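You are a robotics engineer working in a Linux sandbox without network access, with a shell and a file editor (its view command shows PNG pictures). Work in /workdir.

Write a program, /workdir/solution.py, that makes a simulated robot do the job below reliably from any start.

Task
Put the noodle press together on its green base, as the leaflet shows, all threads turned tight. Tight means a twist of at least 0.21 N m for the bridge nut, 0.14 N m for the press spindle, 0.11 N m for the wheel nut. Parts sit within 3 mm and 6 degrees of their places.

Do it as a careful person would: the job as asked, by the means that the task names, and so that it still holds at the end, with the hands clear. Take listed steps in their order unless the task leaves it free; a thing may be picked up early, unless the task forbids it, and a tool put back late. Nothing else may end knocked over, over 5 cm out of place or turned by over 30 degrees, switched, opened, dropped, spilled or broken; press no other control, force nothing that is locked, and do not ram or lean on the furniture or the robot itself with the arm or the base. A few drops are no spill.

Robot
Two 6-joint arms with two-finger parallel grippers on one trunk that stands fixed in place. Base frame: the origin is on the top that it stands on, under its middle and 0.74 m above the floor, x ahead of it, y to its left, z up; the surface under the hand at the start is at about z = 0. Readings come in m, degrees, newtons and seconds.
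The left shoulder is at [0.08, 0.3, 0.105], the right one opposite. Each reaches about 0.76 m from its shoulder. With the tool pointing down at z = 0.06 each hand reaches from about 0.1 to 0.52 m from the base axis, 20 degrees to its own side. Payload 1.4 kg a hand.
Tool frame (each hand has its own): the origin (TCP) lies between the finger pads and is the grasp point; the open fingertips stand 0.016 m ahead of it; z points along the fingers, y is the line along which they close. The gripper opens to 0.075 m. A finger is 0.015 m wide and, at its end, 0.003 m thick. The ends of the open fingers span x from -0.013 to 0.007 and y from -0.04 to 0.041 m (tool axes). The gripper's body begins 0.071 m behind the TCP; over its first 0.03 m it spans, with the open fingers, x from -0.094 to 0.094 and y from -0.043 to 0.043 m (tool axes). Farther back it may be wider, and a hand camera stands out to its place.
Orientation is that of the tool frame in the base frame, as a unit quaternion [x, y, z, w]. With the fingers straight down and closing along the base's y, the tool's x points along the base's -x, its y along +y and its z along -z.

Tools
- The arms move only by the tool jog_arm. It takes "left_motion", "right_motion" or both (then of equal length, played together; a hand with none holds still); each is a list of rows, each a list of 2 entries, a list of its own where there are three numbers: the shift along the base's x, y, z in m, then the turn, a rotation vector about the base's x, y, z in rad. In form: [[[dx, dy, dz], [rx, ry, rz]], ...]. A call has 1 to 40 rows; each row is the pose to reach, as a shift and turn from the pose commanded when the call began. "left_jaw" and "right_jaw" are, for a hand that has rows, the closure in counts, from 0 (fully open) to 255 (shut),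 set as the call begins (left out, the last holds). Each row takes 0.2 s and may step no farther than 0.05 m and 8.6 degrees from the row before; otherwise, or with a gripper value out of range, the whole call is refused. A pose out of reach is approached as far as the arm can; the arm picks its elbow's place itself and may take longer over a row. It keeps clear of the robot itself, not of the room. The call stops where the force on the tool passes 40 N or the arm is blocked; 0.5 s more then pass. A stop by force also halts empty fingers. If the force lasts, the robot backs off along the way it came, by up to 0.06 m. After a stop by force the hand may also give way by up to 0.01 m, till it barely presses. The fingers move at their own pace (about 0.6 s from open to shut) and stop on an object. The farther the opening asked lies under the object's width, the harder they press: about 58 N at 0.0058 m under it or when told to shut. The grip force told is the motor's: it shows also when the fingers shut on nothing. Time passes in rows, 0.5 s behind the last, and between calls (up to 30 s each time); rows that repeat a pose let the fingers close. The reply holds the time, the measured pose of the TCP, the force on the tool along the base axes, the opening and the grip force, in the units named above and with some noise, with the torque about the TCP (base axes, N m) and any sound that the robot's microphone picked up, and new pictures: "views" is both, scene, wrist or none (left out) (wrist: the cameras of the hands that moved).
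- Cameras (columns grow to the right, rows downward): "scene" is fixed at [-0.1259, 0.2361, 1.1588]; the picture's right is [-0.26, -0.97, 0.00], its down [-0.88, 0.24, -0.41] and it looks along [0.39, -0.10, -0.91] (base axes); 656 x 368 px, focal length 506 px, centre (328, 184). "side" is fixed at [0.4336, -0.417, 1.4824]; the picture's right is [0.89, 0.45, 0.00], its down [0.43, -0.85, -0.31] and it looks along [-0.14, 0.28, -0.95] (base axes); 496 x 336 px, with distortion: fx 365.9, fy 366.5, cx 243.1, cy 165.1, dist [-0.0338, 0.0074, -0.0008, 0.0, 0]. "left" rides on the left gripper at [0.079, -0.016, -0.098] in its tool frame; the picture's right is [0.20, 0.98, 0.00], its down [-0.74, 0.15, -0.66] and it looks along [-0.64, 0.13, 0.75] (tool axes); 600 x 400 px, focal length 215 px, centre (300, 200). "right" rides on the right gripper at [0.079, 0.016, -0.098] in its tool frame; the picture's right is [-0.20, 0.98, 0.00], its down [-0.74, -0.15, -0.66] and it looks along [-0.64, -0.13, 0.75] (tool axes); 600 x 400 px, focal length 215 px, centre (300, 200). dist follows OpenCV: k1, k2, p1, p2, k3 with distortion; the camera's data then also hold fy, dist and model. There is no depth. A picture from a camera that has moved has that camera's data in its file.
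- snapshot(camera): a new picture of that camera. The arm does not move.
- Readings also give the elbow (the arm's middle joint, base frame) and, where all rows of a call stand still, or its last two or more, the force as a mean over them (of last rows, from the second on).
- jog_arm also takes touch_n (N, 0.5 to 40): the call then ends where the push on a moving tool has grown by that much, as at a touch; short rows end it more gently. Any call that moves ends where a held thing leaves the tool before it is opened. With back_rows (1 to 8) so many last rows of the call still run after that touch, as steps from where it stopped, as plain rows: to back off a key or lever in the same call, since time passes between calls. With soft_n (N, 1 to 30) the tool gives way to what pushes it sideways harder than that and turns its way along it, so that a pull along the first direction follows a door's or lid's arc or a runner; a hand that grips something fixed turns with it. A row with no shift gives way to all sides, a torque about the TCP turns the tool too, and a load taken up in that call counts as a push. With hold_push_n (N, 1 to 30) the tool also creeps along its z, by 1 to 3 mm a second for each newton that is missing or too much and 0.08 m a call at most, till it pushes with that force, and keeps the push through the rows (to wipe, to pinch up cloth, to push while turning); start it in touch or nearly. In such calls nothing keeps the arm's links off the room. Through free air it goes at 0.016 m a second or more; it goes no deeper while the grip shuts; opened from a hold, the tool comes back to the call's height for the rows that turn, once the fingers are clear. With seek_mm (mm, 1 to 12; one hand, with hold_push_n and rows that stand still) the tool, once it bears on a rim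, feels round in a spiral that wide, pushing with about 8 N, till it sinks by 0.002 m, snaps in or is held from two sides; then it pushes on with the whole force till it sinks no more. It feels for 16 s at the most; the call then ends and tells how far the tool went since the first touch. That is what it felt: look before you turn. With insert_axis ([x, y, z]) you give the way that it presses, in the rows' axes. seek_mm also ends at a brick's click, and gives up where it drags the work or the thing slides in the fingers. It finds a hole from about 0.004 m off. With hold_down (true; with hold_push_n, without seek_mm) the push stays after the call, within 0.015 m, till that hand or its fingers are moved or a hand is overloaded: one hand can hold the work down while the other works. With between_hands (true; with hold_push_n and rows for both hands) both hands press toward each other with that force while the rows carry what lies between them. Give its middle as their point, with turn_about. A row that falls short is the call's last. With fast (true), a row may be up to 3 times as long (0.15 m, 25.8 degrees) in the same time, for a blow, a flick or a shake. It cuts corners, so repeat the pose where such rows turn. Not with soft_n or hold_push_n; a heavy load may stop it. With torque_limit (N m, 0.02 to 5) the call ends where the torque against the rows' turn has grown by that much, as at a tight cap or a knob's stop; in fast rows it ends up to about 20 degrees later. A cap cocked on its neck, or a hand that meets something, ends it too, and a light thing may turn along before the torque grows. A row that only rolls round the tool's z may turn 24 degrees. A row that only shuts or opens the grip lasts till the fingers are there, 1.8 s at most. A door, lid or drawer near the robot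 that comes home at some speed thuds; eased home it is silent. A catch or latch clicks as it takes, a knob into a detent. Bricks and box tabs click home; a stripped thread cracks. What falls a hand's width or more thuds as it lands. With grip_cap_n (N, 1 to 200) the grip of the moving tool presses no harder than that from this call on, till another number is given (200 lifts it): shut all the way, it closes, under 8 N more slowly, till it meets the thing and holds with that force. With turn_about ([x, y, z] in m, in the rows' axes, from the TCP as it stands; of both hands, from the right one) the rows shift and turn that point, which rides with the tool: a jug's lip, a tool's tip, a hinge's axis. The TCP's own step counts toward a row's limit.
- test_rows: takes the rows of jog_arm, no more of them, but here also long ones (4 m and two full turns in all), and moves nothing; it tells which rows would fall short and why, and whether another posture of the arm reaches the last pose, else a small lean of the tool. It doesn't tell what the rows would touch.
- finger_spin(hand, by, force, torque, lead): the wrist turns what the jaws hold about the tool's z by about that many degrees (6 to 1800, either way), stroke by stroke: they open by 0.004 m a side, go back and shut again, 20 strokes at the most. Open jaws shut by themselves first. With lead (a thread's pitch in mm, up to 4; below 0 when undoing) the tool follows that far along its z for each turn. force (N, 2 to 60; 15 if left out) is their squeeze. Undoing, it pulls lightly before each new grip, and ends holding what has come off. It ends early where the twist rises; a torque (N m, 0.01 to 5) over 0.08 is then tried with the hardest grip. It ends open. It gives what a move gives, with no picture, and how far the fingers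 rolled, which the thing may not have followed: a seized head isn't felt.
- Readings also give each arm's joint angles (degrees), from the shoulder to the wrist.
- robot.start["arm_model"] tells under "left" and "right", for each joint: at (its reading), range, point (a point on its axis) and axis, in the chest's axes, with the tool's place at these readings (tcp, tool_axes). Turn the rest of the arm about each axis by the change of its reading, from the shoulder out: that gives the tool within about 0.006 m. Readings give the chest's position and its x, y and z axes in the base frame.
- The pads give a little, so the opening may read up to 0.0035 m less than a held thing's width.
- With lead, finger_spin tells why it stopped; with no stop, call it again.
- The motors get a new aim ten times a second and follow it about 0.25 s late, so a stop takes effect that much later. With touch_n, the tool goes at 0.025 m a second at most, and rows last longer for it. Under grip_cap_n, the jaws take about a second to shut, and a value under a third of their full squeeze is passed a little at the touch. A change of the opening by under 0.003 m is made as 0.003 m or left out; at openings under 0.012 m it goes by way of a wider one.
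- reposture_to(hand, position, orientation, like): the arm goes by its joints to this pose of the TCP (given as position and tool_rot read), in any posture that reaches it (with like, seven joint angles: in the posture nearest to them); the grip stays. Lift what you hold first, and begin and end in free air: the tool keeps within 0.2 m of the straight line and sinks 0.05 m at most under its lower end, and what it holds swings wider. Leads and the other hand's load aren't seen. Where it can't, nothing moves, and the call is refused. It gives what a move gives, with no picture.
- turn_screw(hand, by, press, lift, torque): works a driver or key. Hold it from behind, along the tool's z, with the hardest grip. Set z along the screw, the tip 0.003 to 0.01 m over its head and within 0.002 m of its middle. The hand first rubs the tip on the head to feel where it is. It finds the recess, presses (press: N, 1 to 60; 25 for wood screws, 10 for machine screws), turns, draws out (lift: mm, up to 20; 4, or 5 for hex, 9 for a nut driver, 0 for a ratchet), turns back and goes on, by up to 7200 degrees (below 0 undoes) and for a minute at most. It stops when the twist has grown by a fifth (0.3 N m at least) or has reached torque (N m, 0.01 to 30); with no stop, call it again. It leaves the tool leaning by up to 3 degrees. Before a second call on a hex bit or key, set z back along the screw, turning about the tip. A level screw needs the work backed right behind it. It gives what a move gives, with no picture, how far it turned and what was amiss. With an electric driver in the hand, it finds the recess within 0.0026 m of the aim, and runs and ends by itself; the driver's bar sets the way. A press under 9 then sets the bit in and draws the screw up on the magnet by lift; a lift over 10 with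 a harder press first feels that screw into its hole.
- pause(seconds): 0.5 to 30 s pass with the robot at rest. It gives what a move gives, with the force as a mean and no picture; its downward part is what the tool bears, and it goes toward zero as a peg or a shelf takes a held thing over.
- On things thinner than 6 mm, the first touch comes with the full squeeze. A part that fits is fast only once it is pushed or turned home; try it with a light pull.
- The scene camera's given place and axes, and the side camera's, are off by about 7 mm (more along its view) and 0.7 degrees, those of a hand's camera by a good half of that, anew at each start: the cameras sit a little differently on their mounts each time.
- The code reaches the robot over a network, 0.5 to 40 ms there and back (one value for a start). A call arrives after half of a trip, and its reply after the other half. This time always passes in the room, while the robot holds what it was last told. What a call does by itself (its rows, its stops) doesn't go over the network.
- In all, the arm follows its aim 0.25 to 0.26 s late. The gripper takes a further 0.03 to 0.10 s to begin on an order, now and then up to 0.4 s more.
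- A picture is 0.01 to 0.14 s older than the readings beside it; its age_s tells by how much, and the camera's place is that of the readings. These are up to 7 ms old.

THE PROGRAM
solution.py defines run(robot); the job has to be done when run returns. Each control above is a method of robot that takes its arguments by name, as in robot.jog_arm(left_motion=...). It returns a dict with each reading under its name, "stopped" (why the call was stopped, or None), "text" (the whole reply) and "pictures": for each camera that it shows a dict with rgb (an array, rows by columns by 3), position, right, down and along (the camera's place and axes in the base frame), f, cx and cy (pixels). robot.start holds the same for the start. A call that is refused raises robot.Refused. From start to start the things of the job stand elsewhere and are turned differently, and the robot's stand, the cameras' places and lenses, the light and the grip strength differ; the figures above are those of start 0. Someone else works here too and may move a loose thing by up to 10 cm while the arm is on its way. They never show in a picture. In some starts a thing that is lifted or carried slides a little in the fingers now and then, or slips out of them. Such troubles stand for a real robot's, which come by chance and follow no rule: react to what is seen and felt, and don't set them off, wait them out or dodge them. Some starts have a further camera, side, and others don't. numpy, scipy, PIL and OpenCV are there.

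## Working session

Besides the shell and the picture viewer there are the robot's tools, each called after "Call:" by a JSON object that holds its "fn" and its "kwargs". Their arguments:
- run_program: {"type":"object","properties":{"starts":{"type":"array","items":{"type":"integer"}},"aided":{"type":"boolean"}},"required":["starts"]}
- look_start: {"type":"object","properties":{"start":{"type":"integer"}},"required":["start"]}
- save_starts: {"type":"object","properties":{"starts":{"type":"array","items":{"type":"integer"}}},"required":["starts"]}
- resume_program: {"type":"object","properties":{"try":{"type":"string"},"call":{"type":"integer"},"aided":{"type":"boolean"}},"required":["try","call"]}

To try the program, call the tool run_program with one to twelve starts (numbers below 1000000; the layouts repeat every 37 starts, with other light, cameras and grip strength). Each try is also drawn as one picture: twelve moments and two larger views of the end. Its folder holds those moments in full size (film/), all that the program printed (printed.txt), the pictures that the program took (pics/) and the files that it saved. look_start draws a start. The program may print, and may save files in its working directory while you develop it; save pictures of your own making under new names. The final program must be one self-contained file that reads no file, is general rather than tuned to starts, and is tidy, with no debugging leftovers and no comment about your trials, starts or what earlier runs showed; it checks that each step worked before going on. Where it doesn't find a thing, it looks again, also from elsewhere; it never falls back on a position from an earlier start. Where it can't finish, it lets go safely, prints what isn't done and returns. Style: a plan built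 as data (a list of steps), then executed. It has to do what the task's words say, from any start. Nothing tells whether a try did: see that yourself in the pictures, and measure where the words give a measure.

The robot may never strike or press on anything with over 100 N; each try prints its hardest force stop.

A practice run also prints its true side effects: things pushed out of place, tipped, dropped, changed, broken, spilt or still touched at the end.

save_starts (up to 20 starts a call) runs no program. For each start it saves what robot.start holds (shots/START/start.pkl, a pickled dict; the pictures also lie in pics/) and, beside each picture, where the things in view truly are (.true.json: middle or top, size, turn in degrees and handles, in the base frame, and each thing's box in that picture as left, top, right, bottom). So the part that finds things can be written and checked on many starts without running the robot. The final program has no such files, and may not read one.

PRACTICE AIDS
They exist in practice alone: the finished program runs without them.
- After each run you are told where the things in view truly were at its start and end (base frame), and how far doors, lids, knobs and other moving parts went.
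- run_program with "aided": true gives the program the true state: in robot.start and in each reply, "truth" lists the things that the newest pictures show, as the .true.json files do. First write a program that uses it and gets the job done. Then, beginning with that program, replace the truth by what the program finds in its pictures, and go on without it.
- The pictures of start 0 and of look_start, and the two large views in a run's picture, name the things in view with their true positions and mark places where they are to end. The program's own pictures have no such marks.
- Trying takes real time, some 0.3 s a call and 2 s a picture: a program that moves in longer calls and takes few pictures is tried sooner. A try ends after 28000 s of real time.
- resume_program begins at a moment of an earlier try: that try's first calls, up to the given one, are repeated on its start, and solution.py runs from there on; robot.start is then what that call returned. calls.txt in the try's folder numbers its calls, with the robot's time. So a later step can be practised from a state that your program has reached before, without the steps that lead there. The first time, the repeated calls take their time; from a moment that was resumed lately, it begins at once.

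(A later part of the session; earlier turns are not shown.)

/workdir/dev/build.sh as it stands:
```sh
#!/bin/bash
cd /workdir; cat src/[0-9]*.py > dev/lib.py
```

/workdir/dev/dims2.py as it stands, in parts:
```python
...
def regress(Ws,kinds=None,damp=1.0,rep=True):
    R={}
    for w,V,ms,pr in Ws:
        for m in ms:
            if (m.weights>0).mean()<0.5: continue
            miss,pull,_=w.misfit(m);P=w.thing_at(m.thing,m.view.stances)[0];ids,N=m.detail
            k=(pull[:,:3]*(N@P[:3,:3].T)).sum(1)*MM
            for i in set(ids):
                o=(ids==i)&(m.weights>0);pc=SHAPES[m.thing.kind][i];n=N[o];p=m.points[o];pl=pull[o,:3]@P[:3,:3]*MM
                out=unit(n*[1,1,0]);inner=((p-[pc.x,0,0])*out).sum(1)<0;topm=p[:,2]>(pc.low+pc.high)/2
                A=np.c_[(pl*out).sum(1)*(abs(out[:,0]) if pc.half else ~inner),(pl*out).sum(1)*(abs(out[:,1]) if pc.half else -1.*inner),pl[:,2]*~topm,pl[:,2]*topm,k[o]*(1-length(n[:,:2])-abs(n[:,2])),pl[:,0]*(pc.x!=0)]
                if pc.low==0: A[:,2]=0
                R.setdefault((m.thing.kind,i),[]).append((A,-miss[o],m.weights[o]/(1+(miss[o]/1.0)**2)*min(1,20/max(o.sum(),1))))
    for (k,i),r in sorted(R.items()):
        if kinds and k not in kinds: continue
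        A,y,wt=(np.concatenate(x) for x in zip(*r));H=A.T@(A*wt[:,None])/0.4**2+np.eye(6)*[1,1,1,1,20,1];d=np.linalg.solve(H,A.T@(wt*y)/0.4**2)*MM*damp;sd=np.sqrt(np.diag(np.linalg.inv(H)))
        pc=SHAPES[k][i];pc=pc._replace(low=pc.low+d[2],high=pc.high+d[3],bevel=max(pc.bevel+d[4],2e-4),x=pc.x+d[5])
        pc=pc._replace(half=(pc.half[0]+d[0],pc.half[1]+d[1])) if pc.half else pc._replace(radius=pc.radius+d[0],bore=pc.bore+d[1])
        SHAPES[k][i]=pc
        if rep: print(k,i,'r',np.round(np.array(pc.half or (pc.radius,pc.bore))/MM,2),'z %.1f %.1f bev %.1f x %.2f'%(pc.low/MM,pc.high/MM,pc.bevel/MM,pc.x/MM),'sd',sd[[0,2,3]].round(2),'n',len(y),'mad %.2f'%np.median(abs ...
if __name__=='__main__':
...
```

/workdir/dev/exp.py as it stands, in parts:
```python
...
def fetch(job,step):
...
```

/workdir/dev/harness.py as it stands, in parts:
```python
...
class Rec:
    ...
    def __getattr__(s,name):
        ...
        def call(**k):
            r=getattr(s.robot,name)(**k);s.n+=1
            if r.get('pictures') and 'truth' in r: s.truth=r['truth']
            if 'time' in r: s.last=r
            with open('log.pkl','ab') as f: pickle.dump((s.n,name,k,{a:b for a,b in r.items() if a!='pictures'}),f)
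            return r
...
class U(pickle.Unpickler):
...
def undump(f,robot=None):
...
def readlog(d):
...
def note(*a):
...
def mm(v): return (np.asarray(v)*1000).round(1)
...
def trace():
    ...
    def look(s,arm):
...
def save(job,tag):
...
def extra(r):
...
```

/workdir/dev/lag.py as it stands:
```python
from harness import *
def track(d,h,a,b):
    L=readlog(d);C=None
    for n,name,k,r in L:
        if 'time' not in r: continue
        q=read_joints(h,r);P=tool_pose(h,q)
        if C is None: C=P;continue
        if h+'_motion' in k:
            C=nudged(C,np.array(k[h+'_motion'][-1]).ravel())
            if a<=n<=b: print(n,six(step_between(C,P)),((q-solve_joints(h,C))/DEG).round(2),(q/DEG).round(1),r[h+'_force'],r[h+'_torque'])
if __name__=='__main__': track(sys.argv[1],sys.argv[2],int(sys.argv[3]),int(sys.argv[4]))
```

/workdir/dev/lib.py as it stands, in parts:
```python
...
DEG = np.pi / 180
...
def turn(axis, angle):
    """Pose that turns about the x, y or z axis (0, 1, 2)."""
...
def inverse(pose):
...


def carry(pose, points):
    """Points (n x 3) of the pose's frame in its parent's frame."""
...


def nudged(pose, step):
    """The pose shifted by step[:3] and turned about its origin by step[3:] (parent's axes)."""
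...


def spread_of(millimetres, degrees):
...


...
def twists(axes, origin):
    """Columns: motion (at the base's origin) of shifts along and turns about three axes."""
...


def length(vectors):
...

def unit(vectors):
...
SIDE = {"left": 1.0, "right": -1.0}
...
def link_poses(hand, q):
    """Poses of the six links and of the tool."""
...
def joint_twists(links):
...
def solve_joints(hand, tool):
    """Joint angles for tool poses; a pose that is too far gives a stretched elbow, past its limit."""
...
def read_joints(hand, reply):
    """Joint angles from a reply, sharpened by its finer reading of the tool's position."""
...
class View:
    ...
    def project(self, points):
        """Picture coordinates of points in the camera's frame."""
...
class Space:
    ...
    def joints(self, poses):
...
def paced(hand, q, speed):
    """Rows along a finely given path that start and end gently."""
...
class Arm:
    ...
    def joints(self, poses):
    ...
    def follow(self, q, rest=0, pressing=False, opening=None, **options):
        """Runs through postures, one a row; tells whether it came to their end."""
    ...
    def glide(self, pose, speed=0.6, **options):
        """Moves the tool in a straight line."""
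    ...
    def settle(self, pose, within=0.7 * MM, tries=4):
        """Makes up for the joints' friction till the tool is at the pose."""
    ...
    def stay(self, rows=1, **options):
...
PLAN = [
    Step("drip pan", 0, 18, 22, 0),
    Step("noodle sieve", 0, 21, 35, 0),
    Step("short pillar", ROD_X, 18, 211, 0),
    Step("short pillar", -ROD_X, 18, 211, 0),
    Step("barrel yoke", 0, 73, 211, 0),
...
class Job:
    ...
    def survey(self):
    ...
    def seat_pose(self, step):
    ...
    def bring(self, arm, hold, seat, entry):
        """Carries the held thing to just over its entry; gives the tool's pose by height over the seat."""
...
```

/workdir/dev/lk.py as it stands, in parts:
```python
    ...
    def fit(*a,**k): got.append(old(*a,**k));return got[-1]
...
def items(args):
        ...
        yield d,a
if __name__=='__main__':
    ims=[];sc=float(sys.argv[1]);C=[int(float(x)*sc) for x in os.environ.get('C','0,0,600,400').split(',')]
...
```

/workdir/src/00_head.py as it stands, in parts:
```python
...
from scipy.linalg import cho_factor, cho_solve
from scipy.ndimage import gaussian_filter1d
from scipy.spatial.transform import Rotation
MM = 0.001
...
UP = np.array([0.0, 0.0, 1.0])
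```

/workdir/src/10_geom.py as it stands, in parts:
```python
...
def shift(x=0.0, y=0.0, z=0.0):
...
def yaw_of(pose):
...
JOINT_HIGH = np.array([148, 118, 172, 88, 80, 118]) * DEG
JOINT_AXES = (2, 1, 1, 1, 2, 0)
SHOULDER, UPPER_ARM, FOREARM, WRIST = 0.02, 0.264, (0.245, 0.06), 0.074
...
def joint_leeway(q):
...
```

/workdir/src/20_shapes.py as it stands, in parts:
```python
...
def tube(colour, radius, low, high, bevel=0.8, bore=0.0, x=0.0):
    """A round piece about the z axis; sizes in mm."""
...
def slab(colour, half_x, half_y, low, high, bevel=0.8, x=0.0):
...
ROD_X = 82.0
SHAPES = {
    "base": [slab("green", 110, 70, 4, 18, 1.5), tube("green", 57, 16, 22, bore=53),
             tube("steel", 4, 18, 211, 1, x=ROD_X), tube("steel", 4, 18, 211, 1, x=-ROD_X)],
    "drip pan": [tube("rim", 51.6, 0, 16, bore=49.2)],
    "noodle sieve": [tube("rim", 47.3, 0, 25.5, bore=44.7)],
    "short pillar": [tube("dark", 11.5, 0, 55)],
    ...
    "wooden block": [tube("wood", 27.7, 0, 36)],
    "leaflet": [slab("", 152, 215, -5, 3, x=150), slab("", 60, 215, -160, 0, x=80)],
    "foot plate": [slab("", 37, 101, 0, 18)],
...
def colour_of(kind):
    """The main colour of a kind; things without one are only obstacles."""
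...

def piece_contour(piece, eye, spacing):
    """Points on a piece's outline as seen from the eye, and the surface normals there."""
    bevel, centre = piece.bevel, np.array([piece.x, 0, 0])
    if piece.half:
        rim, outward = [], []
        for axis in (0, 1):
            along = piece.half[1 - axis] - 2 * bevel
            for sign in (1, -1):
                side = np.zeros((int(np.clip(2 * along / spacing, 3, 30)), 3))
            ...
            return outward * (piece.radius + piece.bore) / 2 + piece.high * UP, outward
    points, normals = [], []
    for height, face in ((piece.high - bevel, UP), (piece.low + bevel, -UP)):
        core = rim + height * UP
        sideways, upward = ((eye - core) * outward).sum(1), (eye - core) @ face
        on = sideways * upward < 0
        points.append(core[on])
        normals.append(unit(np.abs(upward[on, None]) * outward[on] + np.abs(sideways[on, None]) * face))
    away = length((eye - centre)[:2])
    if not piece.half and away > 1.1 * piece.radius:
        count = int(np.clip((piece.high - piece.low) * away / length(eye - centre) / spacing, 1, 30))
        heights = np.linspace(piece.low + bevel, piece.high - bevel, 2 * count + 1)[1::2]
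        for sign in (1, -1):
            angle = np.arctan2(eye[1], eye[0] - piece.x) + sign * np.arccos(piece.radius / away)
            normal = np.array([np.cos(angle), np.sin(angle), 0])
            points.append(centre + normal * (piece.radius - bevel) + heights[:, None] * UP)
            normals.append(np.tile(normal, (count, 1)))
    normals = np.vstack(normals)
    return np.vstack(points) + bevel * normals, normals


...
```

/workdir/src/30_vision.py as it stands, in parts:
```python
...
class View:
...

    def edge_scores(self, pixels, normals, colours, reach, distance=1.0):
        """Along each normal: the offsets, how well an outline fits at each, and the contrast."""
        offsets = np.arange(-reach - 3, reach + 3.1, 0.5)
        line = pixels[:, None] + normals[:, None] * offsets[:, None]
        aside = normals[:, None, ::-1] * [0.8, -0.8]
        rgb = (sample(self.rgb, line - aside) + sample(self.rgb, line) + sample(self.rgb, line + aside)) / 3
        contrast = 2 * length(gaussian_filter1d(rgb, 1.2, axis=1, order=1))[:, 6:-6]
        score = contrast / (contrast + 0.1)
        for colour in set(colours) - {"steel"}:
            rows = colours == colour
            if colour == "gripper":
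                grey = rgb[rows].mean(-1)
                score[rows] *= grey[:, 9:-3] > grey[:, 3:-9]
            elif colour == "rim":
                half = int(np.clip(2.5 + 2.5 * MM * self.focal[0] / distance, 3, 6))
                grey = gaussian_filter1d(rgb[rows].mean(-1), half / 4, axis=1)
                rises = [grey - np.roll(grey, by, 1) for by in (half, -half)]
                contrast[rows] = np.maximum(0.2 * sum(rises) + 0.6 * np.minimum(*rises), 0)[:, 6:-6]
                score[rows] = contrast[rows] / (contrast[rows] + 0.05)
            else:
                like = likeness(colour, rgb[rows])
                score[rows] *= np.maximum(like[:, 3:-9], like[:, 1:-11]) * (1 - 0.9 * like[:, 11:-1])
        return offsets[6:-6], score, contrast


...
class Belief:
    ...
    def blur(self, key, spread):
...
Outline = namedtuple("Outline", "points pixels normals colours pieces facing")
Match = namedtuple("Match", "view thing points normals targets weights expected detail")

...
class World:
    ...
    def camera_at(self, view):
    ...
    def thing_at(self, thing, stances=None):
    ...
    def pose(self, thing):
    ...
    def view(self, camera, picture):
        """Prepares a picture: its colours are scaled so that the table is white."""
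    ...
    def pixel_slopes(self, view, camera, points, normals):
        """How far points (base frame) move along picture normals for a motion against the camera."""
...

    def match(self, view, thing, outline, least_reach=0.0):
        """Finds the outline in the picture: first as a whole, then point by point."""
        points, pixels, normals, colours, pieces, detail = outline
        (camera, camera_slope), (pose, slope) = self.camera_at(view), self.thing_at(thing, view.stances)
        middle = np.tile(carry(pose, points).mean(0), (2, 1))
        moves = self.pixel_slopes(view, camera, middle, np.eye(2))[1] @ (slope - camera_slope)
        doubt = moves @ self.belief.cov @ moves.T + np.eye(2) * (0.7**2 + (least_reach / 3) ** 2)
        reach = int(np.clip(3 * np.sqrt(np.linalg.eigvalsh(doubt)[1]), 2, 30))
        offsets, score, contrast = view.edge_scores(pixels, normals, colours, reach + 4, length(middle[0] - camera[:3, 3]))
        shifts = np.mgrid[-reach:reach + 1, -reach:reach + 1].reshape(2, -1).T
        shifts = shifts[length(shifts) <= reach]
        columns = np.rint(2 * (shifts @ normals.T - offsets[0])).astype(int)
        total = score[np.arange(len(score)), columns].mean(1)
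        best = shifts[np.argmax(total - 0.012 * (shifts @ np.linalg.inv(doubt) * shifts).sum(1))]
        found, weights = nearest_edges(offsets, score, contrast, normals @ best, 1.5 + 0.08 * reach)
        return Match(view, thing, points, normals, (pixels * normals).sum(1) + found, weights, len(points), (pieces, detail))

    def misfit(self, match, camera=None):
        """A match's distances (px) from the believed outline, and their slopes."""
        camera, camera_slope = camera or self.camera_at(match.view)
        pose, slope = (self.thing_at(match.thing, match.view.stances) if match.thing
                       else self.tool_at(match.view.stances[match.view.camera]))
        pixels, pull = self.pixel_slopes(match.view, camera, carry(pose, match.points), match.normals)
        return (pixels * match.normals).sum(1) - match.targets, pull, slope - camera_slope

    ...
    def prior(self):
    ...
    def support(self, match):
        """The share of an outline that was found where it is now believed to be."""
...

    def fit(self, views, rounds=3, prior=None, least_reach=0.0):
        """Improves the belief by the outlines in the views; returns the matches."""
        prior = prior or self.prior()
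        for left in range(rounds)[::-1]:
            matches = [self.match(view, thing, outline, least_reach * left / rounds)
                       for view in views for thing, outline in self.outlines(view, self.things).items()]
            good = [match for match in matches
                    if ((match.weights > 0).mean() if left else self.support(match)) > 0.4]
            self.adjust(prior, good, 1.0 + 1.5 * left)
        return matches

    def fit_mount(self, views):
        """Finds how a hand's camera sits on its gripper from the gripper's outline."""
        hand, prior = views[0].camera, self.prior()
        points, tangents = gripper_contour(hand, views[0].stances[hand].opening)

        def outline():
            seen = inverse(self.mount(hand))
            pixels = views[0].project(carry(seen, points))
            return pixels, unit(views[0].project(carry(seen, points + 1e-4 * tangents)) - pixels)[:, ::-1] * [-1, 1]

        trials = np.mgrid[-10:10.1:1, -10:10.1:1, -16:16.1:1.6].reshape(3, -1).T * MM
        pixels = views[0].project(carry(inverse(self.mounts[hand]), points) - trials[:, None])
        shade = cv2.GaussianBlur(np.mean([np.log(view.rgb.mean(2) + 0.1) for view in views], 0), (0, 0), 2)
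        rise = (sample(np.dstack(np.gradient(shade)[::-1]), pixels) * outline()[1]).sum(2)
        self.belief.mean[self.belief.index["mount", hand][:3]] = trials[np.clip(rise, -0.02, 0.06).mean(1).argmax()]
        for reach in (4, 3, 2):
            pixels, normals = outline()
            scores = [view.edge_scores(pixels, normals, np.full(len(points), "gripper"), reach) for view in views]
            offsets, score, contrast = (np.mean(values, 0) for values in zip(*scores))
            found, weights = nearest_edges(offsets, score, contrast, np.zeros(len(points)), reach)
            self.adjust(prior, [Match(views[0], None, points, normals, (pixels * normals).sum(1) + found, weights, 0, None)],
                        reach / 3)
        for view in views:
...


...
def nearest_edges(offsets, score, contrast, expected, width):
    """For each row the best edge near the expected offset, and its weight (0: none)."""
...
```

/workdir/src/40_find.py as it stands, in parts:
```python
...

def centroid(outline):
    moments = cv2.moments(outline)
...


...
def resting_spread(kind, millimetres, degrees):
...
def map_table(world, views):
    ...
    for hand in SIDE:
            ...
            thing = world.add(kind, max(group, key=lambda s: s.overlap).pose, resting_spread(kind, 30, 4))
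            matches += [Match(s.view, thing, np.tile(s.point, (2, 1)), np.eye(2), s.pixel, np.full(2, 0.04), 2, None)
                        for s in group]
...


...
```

View /workdir/v/a.png

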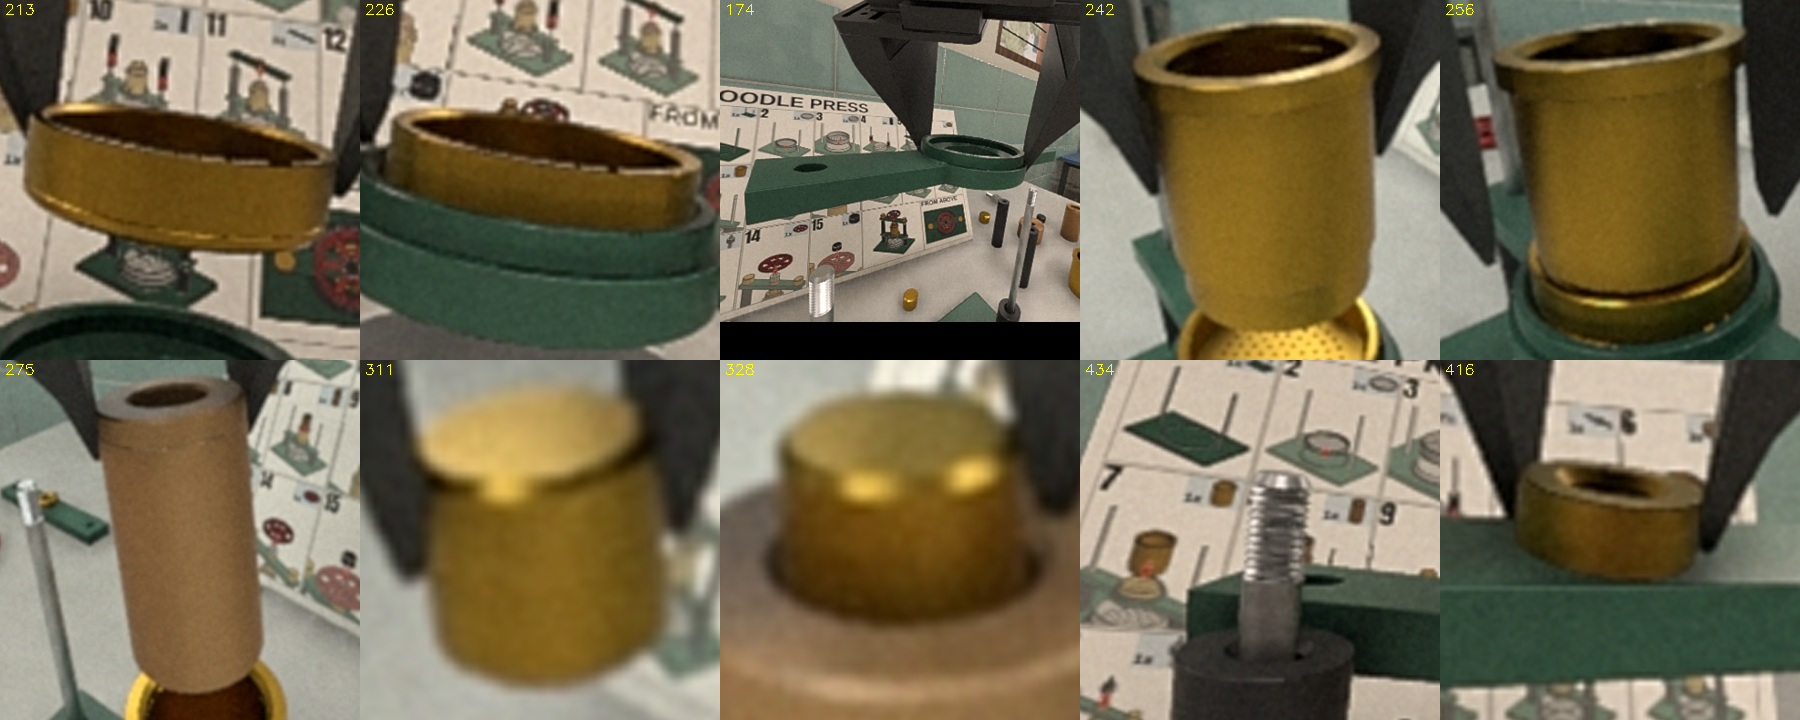

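```bash
cd /workdir; export OMP_NUM_THREADS=1; python - <<'E'
s=open('src/20_shapes.py').read()
old=s[s.index("    away = length((eye - centre)[:2])"):s.index("    normals = np.vstack(normals)\n")]
new='''    count = int(np.clip((piece.high - piece.low) * length(unit(eye - centre)[:2]) / spacing, 1, 30))
    heights = np.linspace(piece.low + bevel, piece.high - bevel, 2 * count + 1)[1::2]
    for core, normal in upright_edges(piece, (eye - centre) * [1, 1, 0]):
        points.append(centre + core + heights[:, None] * UP)
        normals.append(np.tile(normal, (count, 1)))
'''
s=s.replace(old,new)
s=s.replace('''def piece_contour(''','''def upright_edges(piece, eye):
    """Where a piece's sides turn away from the eye: a point inside the bevel, and the normal."""
    if piece.half:
        for corner in np.array([(1, 1, 0), (1, -1, 0), (-1, 1, 0), (-1, -1, 0)]):
            core = corner * (np.r_[piece.half, 0] - piece.bevel)
            if np.prod(((eye - core) * corner)[:2]) < 0:
                yield core, unit(corner * np.abs(eye - core)[[1, 0, 2]])
    elif length(eye) > 1.1 * piece.radius:
        for sign in (1, -1):
            normal = turn(2, sign * np.arccos(piece.radius / length(eye)))[:3, :3] @ unit(eye)
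            yield normal * (piece.radius - piece.bevel), normal


def piece_contour(''',1)
open('src/20_shapes.py','w').write(s)
s=open('src/30_vision.py').read()
old=s[s.index("    def match(self"):s.index("    def misfit(")]
new='''    def match(self, view, thing, outline):
        """Finds the outline in the picture: first as a whole, then point by point."""
        points, pixels, normals, colours, pieces, detail = outline
        (camera, camera_slope), (pose, slope) = self.camera_at(view), self.thing_at(thing, view.stances)
        placed, relative = carry(pose, points), (slope - camera_slope) @ self.belief.cov @ (slope - camera_slope).T
        moves = self.pixel_slopes(view, camera, np.tile(placed.mean(0), (2, 1)), np.eye(2))[1]
        doubt = moves @ relative @ moves.T + np.eye(2) * 0.7**2
        reach = int(np.clip(3 * np.sqrt(np.linalg.eigvalsh(doubt)[1]), 2, 30))
        apart = self.pixel_slopes(view, camera, placed, normals)[1] - normals @ moves
        scale = view.focal[0] / carry(inverse(camera), placed)[:, 2]
        slack = np.hypot(0.9, np.where(colours == "rim", 1.2, 0.3) * MM * scale)
        width = np.minimum(np.hypot(1.5 * slack, 1.5 * np.sqrt((apart @ relative * apart).sum(1).clip(0))), 6)
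        offsets, score, contrast = view.edge_scores(pixels, normals, colours, reach + int(2 * width.max()), np.median(scale))
        shifts = np.mgrid[-reach:reach + 1, -reach:reach + 1].reshape(2, -1).T
        shifts = shifts[length(shifts) <= reach]
        columns = np.rint(2 * (shifts @ normals.T - offsets[0])).astype(int)
        total = maximum_filter1d(score, 1 + 2 * int(np.median(width) - 1), 1)[np.arange(len(score)), columns].mean(1)
        best = shifts[np.argmax(total - 0.012 * (shifts @ np.linalg.inv(doubt) * shifts).sum(1))]
        found, weights = nearest_edges(offsets, score, contrast, normals @ best, width[:, None])
        return Match(view, thing, points, normals / slack[:, None], ((pixels * normals).sum(1) + found) / slack, weights,
                     (pieces, detail))

'''
s=s.replace(old,new)
s=s.replace("targets weights expected detail","targets weights detail").replace("weights, 0, None)","weights, None)")
s=s.replace("reach, distance=1.0)","reach, scale=0.0)").replace("2.5 * MM * self.focal[0] / distance","2.5 * MM * scale")
s=s.replace("contrast[rows] = np.maximum(0.2 * sum(rises) + 0.6 * np.minimum(*rises), 0)[:, 6:-6]","""ridge = np.maximum(0.2 * sum(rises) + 0.6 * np.minimum(*rises), 0)
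                contrast[rows] = (ridge + 0.2 * np.abs(rises[0] - rises[1]))[:, 6:-6]""")
s=s.replace(", prior=None, least_reach=0.0)",", prior=None)").replace("outline, least_reach * left / rounds)","outline)")
open('src/30_vision.py','w').write(s)
s=open('src/40_find.py').read()
s=s.replace("np.full(2, 0.04), 2, None)","np.full(2, 0.04), None)")
open('src/40_find.py','w').write(s)
s=open('src/00_head.py').read()
s=s.replace("import gaussian_filter1d","import gaussian_filter1d, maximum_filter1d")
open('src/00_head.py','w').write(s)
E
bash dev/build.sh; cat > dev/dims3.py <<'E'
# joint regression of the pieces' sizes over saved looks
from lk import *
import glob
NP=6
def keys(): return [(k,i) for k in SHAPES if colour_of(k) for i in range(len(SHAPES[k]))]
def one(f):
    w,h,p=undump(f);v=w.view(h,p);K=keys();n=len(w.belief.mean)
    for t in w.things:
        on=not t.holder and abs(w.pose(t)[2,3])<0.002
        w.belief.blur(t,resting_spread(t.kind,0.8,0.5) if on else spread_of(1.2,1.5))
    pr=w.prior();ms=w.fit([v],3,pr);H=np.zeros((n+NP*len(K),)*2);g=np.zeros(len(H));H[:n,:n]=pr[1];g[:n]=pr[1]@(w.belief.mean-pr[0]);S=[]
    for m in ms:
        P=w.thing_at(m.thing,v.stances)[0]
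        if length(P[:3,3]-w.camera_at(v)[0][:3,3])<0.25 and len(m.points)>25: S.append((m.thing.kind,w.support(m),f))
        if w.support(m)<0.3: continue
        miss,pull,slope=w.misfit(m);ids,N=m.detail;J=np.zeros((len(miss),len(H)));J[:,:n]=pull@slope;PL=pull[:,:3]@P[:3,:3]*MM
        for i in set(ids):
            o=ids==i;pc=SHAPES[m.thing.kind][i];nn=N[o];p=m.points[o];pl=PL[o];out=unit(nn*[1,1,0]);topm=p[:,2]>(pc.low+pc.high)/2
            A=np.c_[pl[:,0]*np.sign(out[:,0].round(3)) if pc.half else (pl*out).sum(1),pl[:,1]*np.sign(out[:,1].round(3))*bool(pc.half),pl[:,2]*~topm*(pc.low!=0),pl[:,2]*topm,(pl*nn).sum(1)*(1-(abs(nn[:,:2]).sum(1) if pc.half else length(nn[:,:2]))-abs(nn[:,2])),pl[:,0]*(pc.x!=0)]
            c=n+NP*K.index((m.thing.kind,i));J[o,c:c+NP]=A
        wt=m.weights/(1+(miss/1.3)**2)**2/0.4**2*min(1,40/len(miss));u=np.flatnonzero(abs(J).sum(0));J=J[:,u];H[np.ix_(u,u)]+=J.T@(J*wt[:,None]);g[u]+=J.T@(wt*miss)
    X=np.linalg.solve(H[:n,:n],np.c_[H[:n,n:],g[:n]])
    return H[n:,n:]-H[n:,:n]@X[:,:-1],g[n:]-H[n:,:n]@X[:,-1],S
if __name__=='__main__':
    from multiprocessing import Pool
    F=[f for d in sys.argv[2:] for f in sorted(glob.glob(f'/workdir/runs/{d}*/look*.pkl'))];K=keys();tot=np.zeros(NP*len(K));pw=np.tile([1,1,1,1,2,1.],len(K))
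    for it in range(int(sys.argv[1])):
        with Pool(2) as pl: R=pl.map(one,F)
        H=sum(r[0] for r in R)+np.diag(pw);D=-np.linalg.solve(H,sum(r[1] for r in R)+pw*tot);tot+=D;sd=np.sqrt(np.diag(np.linalg.inv(H))).reshape(-1,NP)
        for (k,i),d in zip(K,D.reshape(-1,NP)*MM):
            pc=SHAPES[k][i];pc=pc._replace(low=pc.low+d[2],high=pc.high+d[3],bevel=max(pc.bevel+d[4],1e-4),x=pc.x+d[5])
            SHAPES[k][i]=pc._replace(half=(pc.half[0]+d[0],pc.half[1]+d[1])) if pc.half else pc._replace(radius=pc.radius+d[0],bore=pc.bore+d[0]*(pc.colour=='rim'))
    S=[s for r in R for s in r[2]]
    for (k,i),e in zip(K,sd):
        pc=SHAPES[k][i];u=[s[1] for s in S if s[0]==k] or [0]
        print(k,i,'r',np.round(np.array(pc.half or pc.radius)/MM,2),'z %.1f %.1f bev %.1f'%(pc.low/MM,pc.high/MM,pc.bevel/MM),'x %.2f'%(pc.x/MM) if pc.x else '','sd',e[[0,2,3]].round(2),(len(u),np.percentile(u,[10,50]).round(2).tolist()) if i==0 else '')
E
cd dev; time python dims3.py 4 008 009 011
```

```text
base 0 r [109.6   69.43] z 4.0 17.5 bev 2.6  sd [0.11 0.14 0.13] (48, [0.51, 0.7])
base 1 r 55.39 z 16.0 22.3 bev 1.3  sd [0.65 1.   0.22] 
base 2 r 3.92 z 17.5 211.9 bev 2.7 x 82.45 sd [0.01 0.4  0.13] 
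base 3 r 3.95 z 18.3 211.0 bev 1.4 x -82.39 sd [0.01 0.32 0.12] 
drip pan 0 r 51.96 z 0.0 15.8 bev 0.8  sd [0.06 1.   0.13] (40, [0.59, 0.92])
noodle sieve 0 r 47.51 z 0.0 25.4 bev 0.8  sd [0.06 1.   0.16] (36, [0.43, 0.98])
short pillar 0 r 11.67 z 0.0 54.8 bev 0.4  sd [0.01 1.   0.06] (61, [0.75, 0.95])
tall pillar 0 r 11.57 z 0.0 99.4 bev 0.7  sd [0.01 1.   0.06] (18, [0.94, 0.97])
barrel yoke 0 r [96.6 15. ] z 0.0 9.3 bev 0.1  sd [0.11 1.   0.09] (27, [0.13, 0.5])
barrel yoke 1 r 34.75 z 0.0 10.1 bev 0.5  sd [0.13 1.   0.21] 
barrel yoke 2 r 32.59 z 8.0 15.8 bev 1.4  sd [0.17 1.   0.11] 
noodle die 0 r 27.39 z 0.0 13.7 bev 1.3  sd [0.04 1.   0.12] (11, [0.74, 0.86])
dough barrel 0 r 23.93 z 0.0 15.4 bev 1.2  sd [0.05 1.   0.72] (23, [0.72, 0.87])
dough barrel 1 r 25.26 z 11.9 57.9 bev 0.1  sd [0.03 0.32 0.15] 
dough barrel 2 r 27.23 z 54.0 60.0 bev 0.3  sd [0.05 0.17 0.1 ] 
wooden plunger 0 r 20.24 z 0.0 78.4 bev 1.4  sd [0.03 1.   0.13] (14, [0.57, 0.86])
thrust pad 0 r 9.58 z 0.0 17.6 bev 1.5  sd [0.02 1.   0.09] (10, [1.0, 1.0])
press bridge 0 r [96.44 14.75] z 0.0 13.2 bev 0.1  sd [0.1  1.   0.08] (12, [0.04, 0.88])
press bridge 1 r 13.12 z 12.8 23.4 bev 0.5  sd [0.06 0.37 0.1 ] 
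bridge nut 0 r 14.01 z 0.0 19.9 bev 1.9  sd [0.02 1.   0.1 ] (8, [0.84, 0.99])
press spindle 0 r 4.64 z 0.0 32.0 bev 1.1  sd [0.15 1.   1.  ] (1, [0.0, 0.0])
press spindle 1 r 12.82 z 29.1 49.1 bev 1.4  sd [0.17 0.7  0.33] 
press spindle 2 r 6.95 z 47.0 57.3 bev 0.6  sd [0.17 1.   0.35] 
press spindle 3 r 2.77 z 56.0 72.2 bev 0.3  sd [0.15 1.   0.72] 
hand wheel 0 r 45.53 z 0.0 11.6 bev 4.3  sd [0.04 1.   0.08] (1, [0.0, 0.0])
wheel nut 0 r 11.8 z 0.0 15.8 bev 2.3  sd [0.06 1.   0.16] (1, [0.0, 0.0])
wooden block 0 r 27.67 z 0.0 35.9 bev 0.4  sd [0.03 1.   0.09] (8, [0.95, 0.99])
real	0m42.867s
user	1m21.871s
sys	0m0.717s
```

```bash
cd /workdir/dev; export OMP_NUM_THREADS=1; python - <<'E'
s=open('dims3.py').read()
s=s.replace("(n+NP*len(K),)*2","(n+NP*len(K)+10,)*2")
s=s.replace("        wt=m.weights/","""        px=v.project(carry(inverse(w.camera_at(v)[0])@P,m.points))-v.centre;c=len(H)-10+5*(h=='right');J[:,c:c+5]=np.c_[px*m.normals*0.01,(px*m.normals).sum(1)*((px/v.focal)**2).sum(1)*0.01,m.normals]
        wt=m.weights/""")
s=s[:s.index("    for it in range")]+"""    with Pool(2) as pl: R=pl.map(one,F)
    H=sum(r[0] for r in R)+np.diag(np.r_[pw,np.ones(10)*.3]);D=-np.linalg.solve(H,sum(r[1] for r in R));print(D[-10:].round(2),np.sqrt(np.diag(np.linalg.inv(H)))[-10:].round(2))
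    p=undump(F[0])[2];print({k:v for k,v in p.items() if k!='rgb'})
"""
open('dims4.py','w').write(s)
E
python dims4.py 1 008 009_start0 011
```

```text
[-0.12 -0.02  0.05 -0.04  0.26 -0.14 -0.15  0.04  0.05 -0.07] [0.04 0.05 0.03 0.06 0.06 0.05 0.06 0.04 0.08 0.06]
{'position': array([0.1991, 0.2469, 0.1516]), 'right': array([ 0.0979,  0.9943, -0.0418]), 'down': array([ 0.6235, -0.0285,  0.7813]), 'along': array([ 0.7757, -0.1026, -0.6228]), 'f': 214.9, 'cx': 300.0, 'cy': 200.0, 'age_s': 0.029}
```

```bash
cd /workdir/dev; export OMP_NUM_THREADS=1; cat > t15.py <<'E'
from harness import *
L=readlog('009_start0')[:196]+readlog('011_start0')
for h in SIDE:
    C=None;X=[];Y=[];N=[]
    for n,name,k,r in L:
        if 'time' not in r: continue
        q=read_joints(h,r);ln=link_poses(h,q);P=ln[-1]
        if C is None or 'seek_mm' in k: C=P;continue
        if h+'_motion' in k:
            C=nudged(C,np.array(k[h+'_motion'][-1]).ravel());J=np.linalg.solve(twists(np.eye(3),P[:3,3]),joint_twists(ln))
            X.append((q-solve_joints(h,C))/DEG);Y.append(J.T@np.r_[r[h+'_force'],r[h+'_torque']]);N.append((n,r[h+'_force'],r[h+'_torque'],q/DEG))
    for i in range(2,len(X)):
        if N[i][1][2]>7: print(h[0],N[i][0],'dlag',(X[i]-X[i-1]).round(2),'dtau',(Y[i]-Y[i-1]).round(2),'dq',(N[i][3]-N[i-1][3]).round(1)[1:4],'tau',Y[i].round(2)[1:4],N[i][2])
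E
python t15.py; python lag.py 011_start0 right 279 291
```

```text
l 45 dlag [-0.16 -0.85 -0.78  1.57  0.3  -0.11] dtau [ 0.41 -2.   -0.8   0.41  0.17 -0.02] dq [ 0.5 -0.1 -0.1] tau [-4.03 -1.31  0.87] [-0.04, -0.37, 0.14]
l 191 dlag [-0.04 -1.03 -0.8   0.95 -0.04 -0.1 ] dtau [ 0.18 -1.69 -0.8   0.12 -0.12  0.03] dq [-0.3  0.7 -1. ] tau [-3.15 -1.64  0.18] [0.08, -0.05, 0.05]
l 223 dlag [-0.15 -0.99 -1.04  0.92  0.41  0.12] dtau [-0.01 -1.5  -1.16 -0.19  0.05 -0.03] dq [ 0.1  0.  -0.1] tau [-2.91 -1.77  0.01] [-0.01, 0.17, 0.01]
l 359 dlag [-0.   -1.26 -0.67  0.1   0.21  0.31] dtau [-0.27 -1.88 -1.61 -0.16 -0.01 -0.01] dq [-0.4  0.8 -1.1] tau [-3.53 -2.99 -0.19] [0.18, 0.27, 0.03]
l 431 dlag [ 0.01 -1.17 -0.24 -0.62 -0.03 -0.21] dtau [ 0.04 -1.43 -1.23 -0.3  -0.02  0.  ] dq [-0.2  0.6 -0.9] tau [-2.63 -2.4  -0.6 ] [0.01, 0.06, -0.02]
r 108 dlag [ 0.25 -3.15 -1.33 -2.07 -0.45 -0.2 ] dtau [-0.16 -2.49 -0.13  0.84 -0.12 -0.02] dq [ -3.3   8.9 -10.6] tau [-4.85 -2.07  0.12] [-0.19, 0.22, 0.01]
r 119 dlag [ 0.08 -1.07 -0.62  0.97 -0.07 -0.01] dtau [ 0.34 -1.81 -0.2   0.04  0.12  0.14] dq [ 0.2 -0.1 -0.3] tau [-4.26 -1.92 -0.72] [0.17, 0.08, 0.01]
r 253 dlag [-0.01 -1.43 -0.55 -0.63  0.41  0.14] dtau [-0.18 -2.17 -1.61 -0.38  0.08  0.14] dq [-0.4  1.2 -2.1] tau [-4.17 -2.45 -0.02] [0.09, 0.18, -0.04]
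r 289 dlag [ 0.02 -1.06 -0.25 -0.01 -0.24  0.05] dtau [-0.08 -1.83 -1.33 -0.25 -0.01 -0.01] dq [ 0.2  1.3 -0.1] tau [-4.34 -3.29 -0.95] [0.17, -0.18, 0.02]
r 290 dlag [-0.01  0.4  -0.28  0.83 -0.02  0.15] dtau [-0.38  0.69  0.43  0.13 -0.31 -0.08] dq [ 0.4 -0.3  0.8] tau [-3.65 -2.86 -0.82] [-0.07, -0.21, -0.02]
r 326 dlag [ 0.08  0.19 -0.19 -0.7  -0.03  0.06] dtau [-0.06 -0.35 -0.94 -0.82 -0.14 -0.05] dq [ 0.2 -0.2 -0.7] tau [-3.47 -2.03 -0.02] [-0.13, -0.03, -0.06]
r 397 dlag [ 0.06 -1.17 -0.68  0.5  -0.1  -0.01] dtau [ 0.71 -1.43 -0.68  0.21  0.26  0.06] dq [-0.3  0.9 -1.3] tau [-3.09 -1.63  0.4 ] [-0.31, 0.25, -0.01]
279 [-2.9  0.9 -2.6 -1.1  0.9  0.7] [ 0.34  1.58 -2.42  2.26  0.08 -0.32] [47.1 31.3 42.  77.1  4.  -5.5] [1.3, 0.6, 1.0] [0.0, -0.02, -0.01]
280 [-2.6  0.8 -3.6 -1.   1.   0.7] [ 0.24  1.3  -1.65  1.76  0.31 -0.35] [47.1 30.2 45.2 74.9  3.9 -5.2] [0.8, 1.7, -0.1] [-0.02, -0.02, 0.0]
281 [-3.1  0.4 -2.8 -0.8  1.1  0.8] [ 0.16  1.06 -1.44  1.72  0.53 -0.38] [47.1 29.4 47.  73.8  3.9 -5.2] [0.7, 0.9, 0.0] [0.0, -0.01, 0.03]
282 [-2.7  0.7  0.6 -0.4  0.5  0.6] [ 0.24  0.73 -1.52  1.48  0.25 -0.27] [47.3 28.6 48.8 72.2  3.4 -5.1] [1.3, 1.0, 1.8] [-0.05, 0.06, 0.0]
283 [ 4.4  8.7 27.9  3.8 -3.5  0.6] [ 0.28 -1.47 -2.49 -1.17  0.22 -0.23] [47.3 22.7 63.7 58.1  3.6 -5.1] [-0.3, 0.1, 6.1] [-0.02, -0.04, 0.03]
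284 [ 5.  10.1 -6.   3.6 -3.   0.6] [ 0.26 -2.69  6.98 -9.01  0.39 -0.15] [47.3 21.5 73.2 50.3  3.8 -5. ] [0.9, -0.1, -0.7] [0.04, -0.06, 0.01]
285 [12.6 18.5 -2.2  5.8 -4.9  0.7] [  0.27  -3.12   7.47 -11.94   0.49  -0.26] [47.3 24.1 68.3 55.1  3.7 -5.2] [0.2, 0.6, -1.3] [0.17, -0.12, -0.01]
286 [19.8 26.2  5.5  7.7 -6.9  0.9] [  0.3   -3.02   6.13 -13.48   0.43  -0.43] [47.3 24.  68.5 55.1  3.6 -5.3] [2.0, 2.9, 1.4] [0.16, -0.11, -0.04]
287 [24.1 31.4 15.8  9.6 -8.9  1.1] [  0.43  -3.74   5.21 -14.59   0.28  -0.61] [47.4 22.9 70.2 54.4  3.5 -5.3] [-0.7, -1.0, 1.5] [0.19, -0.24, 0.03]
288 [ 28.5  34.4  28.8  11.5 -11.    1. ] [  0.37  -4.86   4.21 -15.22   0.1   -0.64] [47.2 22.5 71.2 53.9  3.5 -5.2] [-0.3, 0.0, 5.0] [0.2, -0.21, 0.01]
289 [ 29.9  35.2  36.4  12.4 -12.    0.9] [  0.38  -5.78   3.55 -14.98  -0.13  -0.57] [47.3 22.7 72.5 53.8  3.4 -5.1] [-0.3, -0.3, 9.3] [0.17, -0.18, 0.02]
290 [ 28.6  33.7  33.8  11.7 -11.3   0.7] [  0.37  -5.38   3.27 -14.15  -0.15  -0.42] [47.3 23.1 72.2 54.6  3.4 -4.9] [0.7, -0.3, 8.2] [-0.07, -0.21, -0.02]
291 [10.7 13.6 -7.   4.2 -4.2  0.9] [ 0.27 -2.52  6.04 -9.4  -0.02 -0.7 ] [47.2 26.8 69.1 64.4  3.5 -5.2] [-0.3, -0.5, -2.2] [-0.04, -0.02, 0.03]
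```

```bash
cd /workdir; python - <<'E'
s=open('src/20_shapes.py').read()
a=s.index('ROD_X = ');b=s.index('    "leaflet"')
s=s[:a]+'''ROD_X = 82.3
SHAPES = {
    "base": [slab("green", 109.6, 69.5, 4, 17.6, 2.5), tube("green", 56, 16, 22, bore=53),
             tube("steel", 3.95, 18, 211.5, 2, x=ROD_X), tube("steel", 3.95, 18, 211.5, 2, x=-ROD_X)],
    "drip pan": [tube("rim", 51.9, 0, 16, bore=49.5)],
    "noodle sieve": [tube("rim", 47.5, 0, 25.5, bore=44.9)],
    "short pillar": [tube("dark", 11.62, 0, 54.8, 0.5)],
    "tall pillar": [tube("dark", 11.62, 0, 99.6, 0.5)],
    "barrel yoke": [slab("green", 96.6, 15, 0, 9.4, 0.2), tube("green", 34.7, 0, 10, 0.5, bore=21),
                    tube("green", 32.6, 8, 15.8, 1.4, bore=28)],
    "noodle die": [tube("brass", 27.4, 0, 13.7, 1.3)],
    "dough barrel": [tube("brass", 23.9, 0, 15, 1.2), tube("brass", 25.25, 12, 58, 0.2), tube("brass", 27.2, 54, 60, 0.3)],
    "wooden plunger": [tube("wood", 20.25, 0, 78.5, 1.4)],
    "thrust pad": [tube("brass", 9.6, 0, 17.6, 1.5)],
    "press bridge": [slab("green", 96.5, 14.8, 0, 13.3, 0.2), tube("brass", 13.1, 12.8, 23.5, 0.5)],
    "bridge nut": [tube("brass", 14, 0, 19.9, 1.9)],
    "press spindle": [tube("steel", 4.8, 0, 32), tube("steel", 12.9, 29.5, 49, 1.3), tube("steel", 6.8, 47, 57.5),
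                      tube("steel", 2.9, 56, 71)],
    "hand wheel": [tube("red", 45.5, 0, 11.6, 4.3, bore=36)],
    "wheel nut": [tube("dark", 11.8, 0, 15.8, 2.3)],
    "wooden block": [tube("wood", 27.7, 0, 36, 0.5)],
'''+s[b:]
open('src/20_shapes.py','w').write(s)
s=open('src/10_geom.py').read()
s=s.replace("JOINT_AXES = ","JOINT_STIFFNESS = np.array([80.0, 80, 80, 10, 10, 10])\nJOINT_AXES = ")
open('src/10_geom.py','w').write(s)
s=open('dev/harness.py').read()
s=s.replace("r=getattr(s.robot,name)(**k);s.n+=1","t=time.time();r=getattr(s.robot,name)(**k);s.n+=1;r['wall']=(t,time.time()-t)")
open('dev/harness.py','w').write(s)
E
cat > solution.py <<'E'
import sys; sys.path.insert(0,'/workdir/dev')
from exp import *
def push(arm,q,point,F):
    return np.array([x+joint_twists(link_poses(arm.hand,x)).T@np.r_[-F*UP,np.cross(point,-F*UP)]/JOINT_STIFFNESS for x in q])
@guarded
def run(robot):
    trace();job=Job(Rec(robot));job.survey();job.done=[];save(job,'survey');w=job.world
    step=PLAN[13];arm,x,e=fetch(job,step);h=arm.hand;thing=arm.held
    above=job.bring(arm,x.hold,lambda:job.seat_pose(step),e);save(job,'brought')
    S=job.seat_pose(step);rel=inverse(S)@above(0)
    at=lambda z,a:S@shift(z=z)@turn(2,np.asarray(a)*DEG)@rel
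    A=np.arange(-120,121,5);ok=joint_leeway(arm.joints(at(e,A)))>3*DEG;a0,a1=A[ok].max(),A[ok].min();note('range',a0,a1)
    def z(): return (inverse(S)@arm.pose@inverse(rel))[:3,3]
    def say(tag):
        r=arm.reply;note(job.robot.n,tag,mm(z()),round(yaw_of(inverse(S)@arm.pose@inverse(rel))/DEG,1),r[h+'_force'],r[h+'_torque'],r[h+'_gripper_width'],r[h+'_finger_force'],extra(r),r['time'],round(r['wall'][1],1),[(t['foot_top_z'][0],t['yaw'],t['tilt']) for t in r.get('truth',[]) if t['name']==step.kind and t['centre'][2]>0.1] if r['pictures'] else '')
    arm.follow(paced(h,arm.joints(at(e+0.008,np.linspace(0,a0,30))),0.8));job.look(arm);arm.settle(at(e+0.003,a0));say('over');save(job,'over')
    arm.glide(at(e-0.005,a0),0.3,pressing=True);say('down')
    for i in range(14):
        zz=z()[2];q=paced(h,arm.joints(at(zz,np.linspace(a0,a1,40))),0.9)
        arm.follow(push(arm,np.vstack([q[:1],q]),S[:3,3],3 if i<3 else 0),pressing=True,views='wrist');say('turned')
        arm.glide(at(z()[2],a1),pressing=True)
        arm.stay(opening=0.04,pressing=False)
        arm.follow(paced(h,arm.joints(at(zz,np.linspace(a1,a0,40))),1));arm.settle(at(zz,a0),1.2*MM,2)
        arm.stay(opening=0,grip_cap_n=20);say('shut');save(job,'shut')
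E
bash dev/build.sh
```

```text
(no output)
```

Call:
{"fn": "run_program", "kwargs": {"starts": [0], "aided": true}}

```text
start 0: the program ran to its end; ended at 312 s after 130 calls; force stops 0; side effects: none; picture: runs/012_start0/film.png
truly, at the start (base frame, m): drip pan middle [0.304, 0.275, 0.009], turned 25.0 degrees; noodle sieve middle [0.206, 0.447, 0.013], turned -155.0 degrees; barrel yoke middle [0.443, 0.292, 0.008], turned -87.0 degrees; noodle die middle [0.074, -0.165, 0.007], turned -35.0 degrees; dough barrel middle [0.33, -0.222, 0.03], turned 107.0 degrees; wooden plunger middle [0.403, -0.358, 0.04], turned -112.0 degrees; thrust pad middle [0.479, 0.019, 0.009], turned -75.0 degrees; press bridge middle [0.562, 0.441, 0.012], turned 86.0 degrees; short pillar middle [0.238, 0.049, 0.028], turned 26.0 degrees; tall pillar middle [0.404, -0.146, 0.05], turned -67.0 degrees; short pillar middle [0.192, 0.15, 0.028], turned -34.0 degrees; tall pillar middle [0.488, -0.184, 0.05], turned -98.0 degrees; hand wheel middle [0.453, 0.463, 0.006], turned -85.0 degrees; bridge nut middle [0.562, -0.225, 0.01], turned 114.0 degrees; bridge nut middle [0.302, -0.34, 0.01], turned -99.0 degrees; press spindle middle [0.614, -0.33, 0.013], turned -3.0 degrees
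truly, at the end (base frame, m): drip pan middle [0.304, 0.275, 0.009], turned 25.0 degrees; noodle sieve middle [0.206, 0.447, 0.013], turned -155.0 degrees; barrel yoke middle [0.443, 0.292, 0.008], turned -87.0 degrees; noodle die middle [0.074, -0.165, 0.007], turned -35.0 degrees; dough barrel middle [0.33, -0.222, 0.03], turned 107.0 degrees; wooden plunger middle [0.403, -0.358, 0.04], turned -112.0 degrees; thrust pad middle [0.479, 0.019, 0.009], turned -75.0 degrees; press bridge middle [0.562, 0.441, 0.012], turned 86.0 degrees; short pillar middle [0.238, 0.049, 0.028], turned 26.0 degrees; tall pillar middle [0.404, -0.146, 0.05], turned -67.0 degrees; short pillar middle [0.192, 0.15, 0.028], turned -34.0 degrees; tall pillar middle [0.488, -0.184, 0.05], turned -98.0 degrees; hand wheel middle [0.453, 0.463, 0.006], turned -85.0 degrees; bridge nut middle [0.562, -0.225, 0.01], turned 114.0 degrees; bridge nut middle [0.218, -0.028, 0.014], turned 96.0 degrees; press spindle middle [0.614, -0.33, 0.013], turned -3.0 degrees
```

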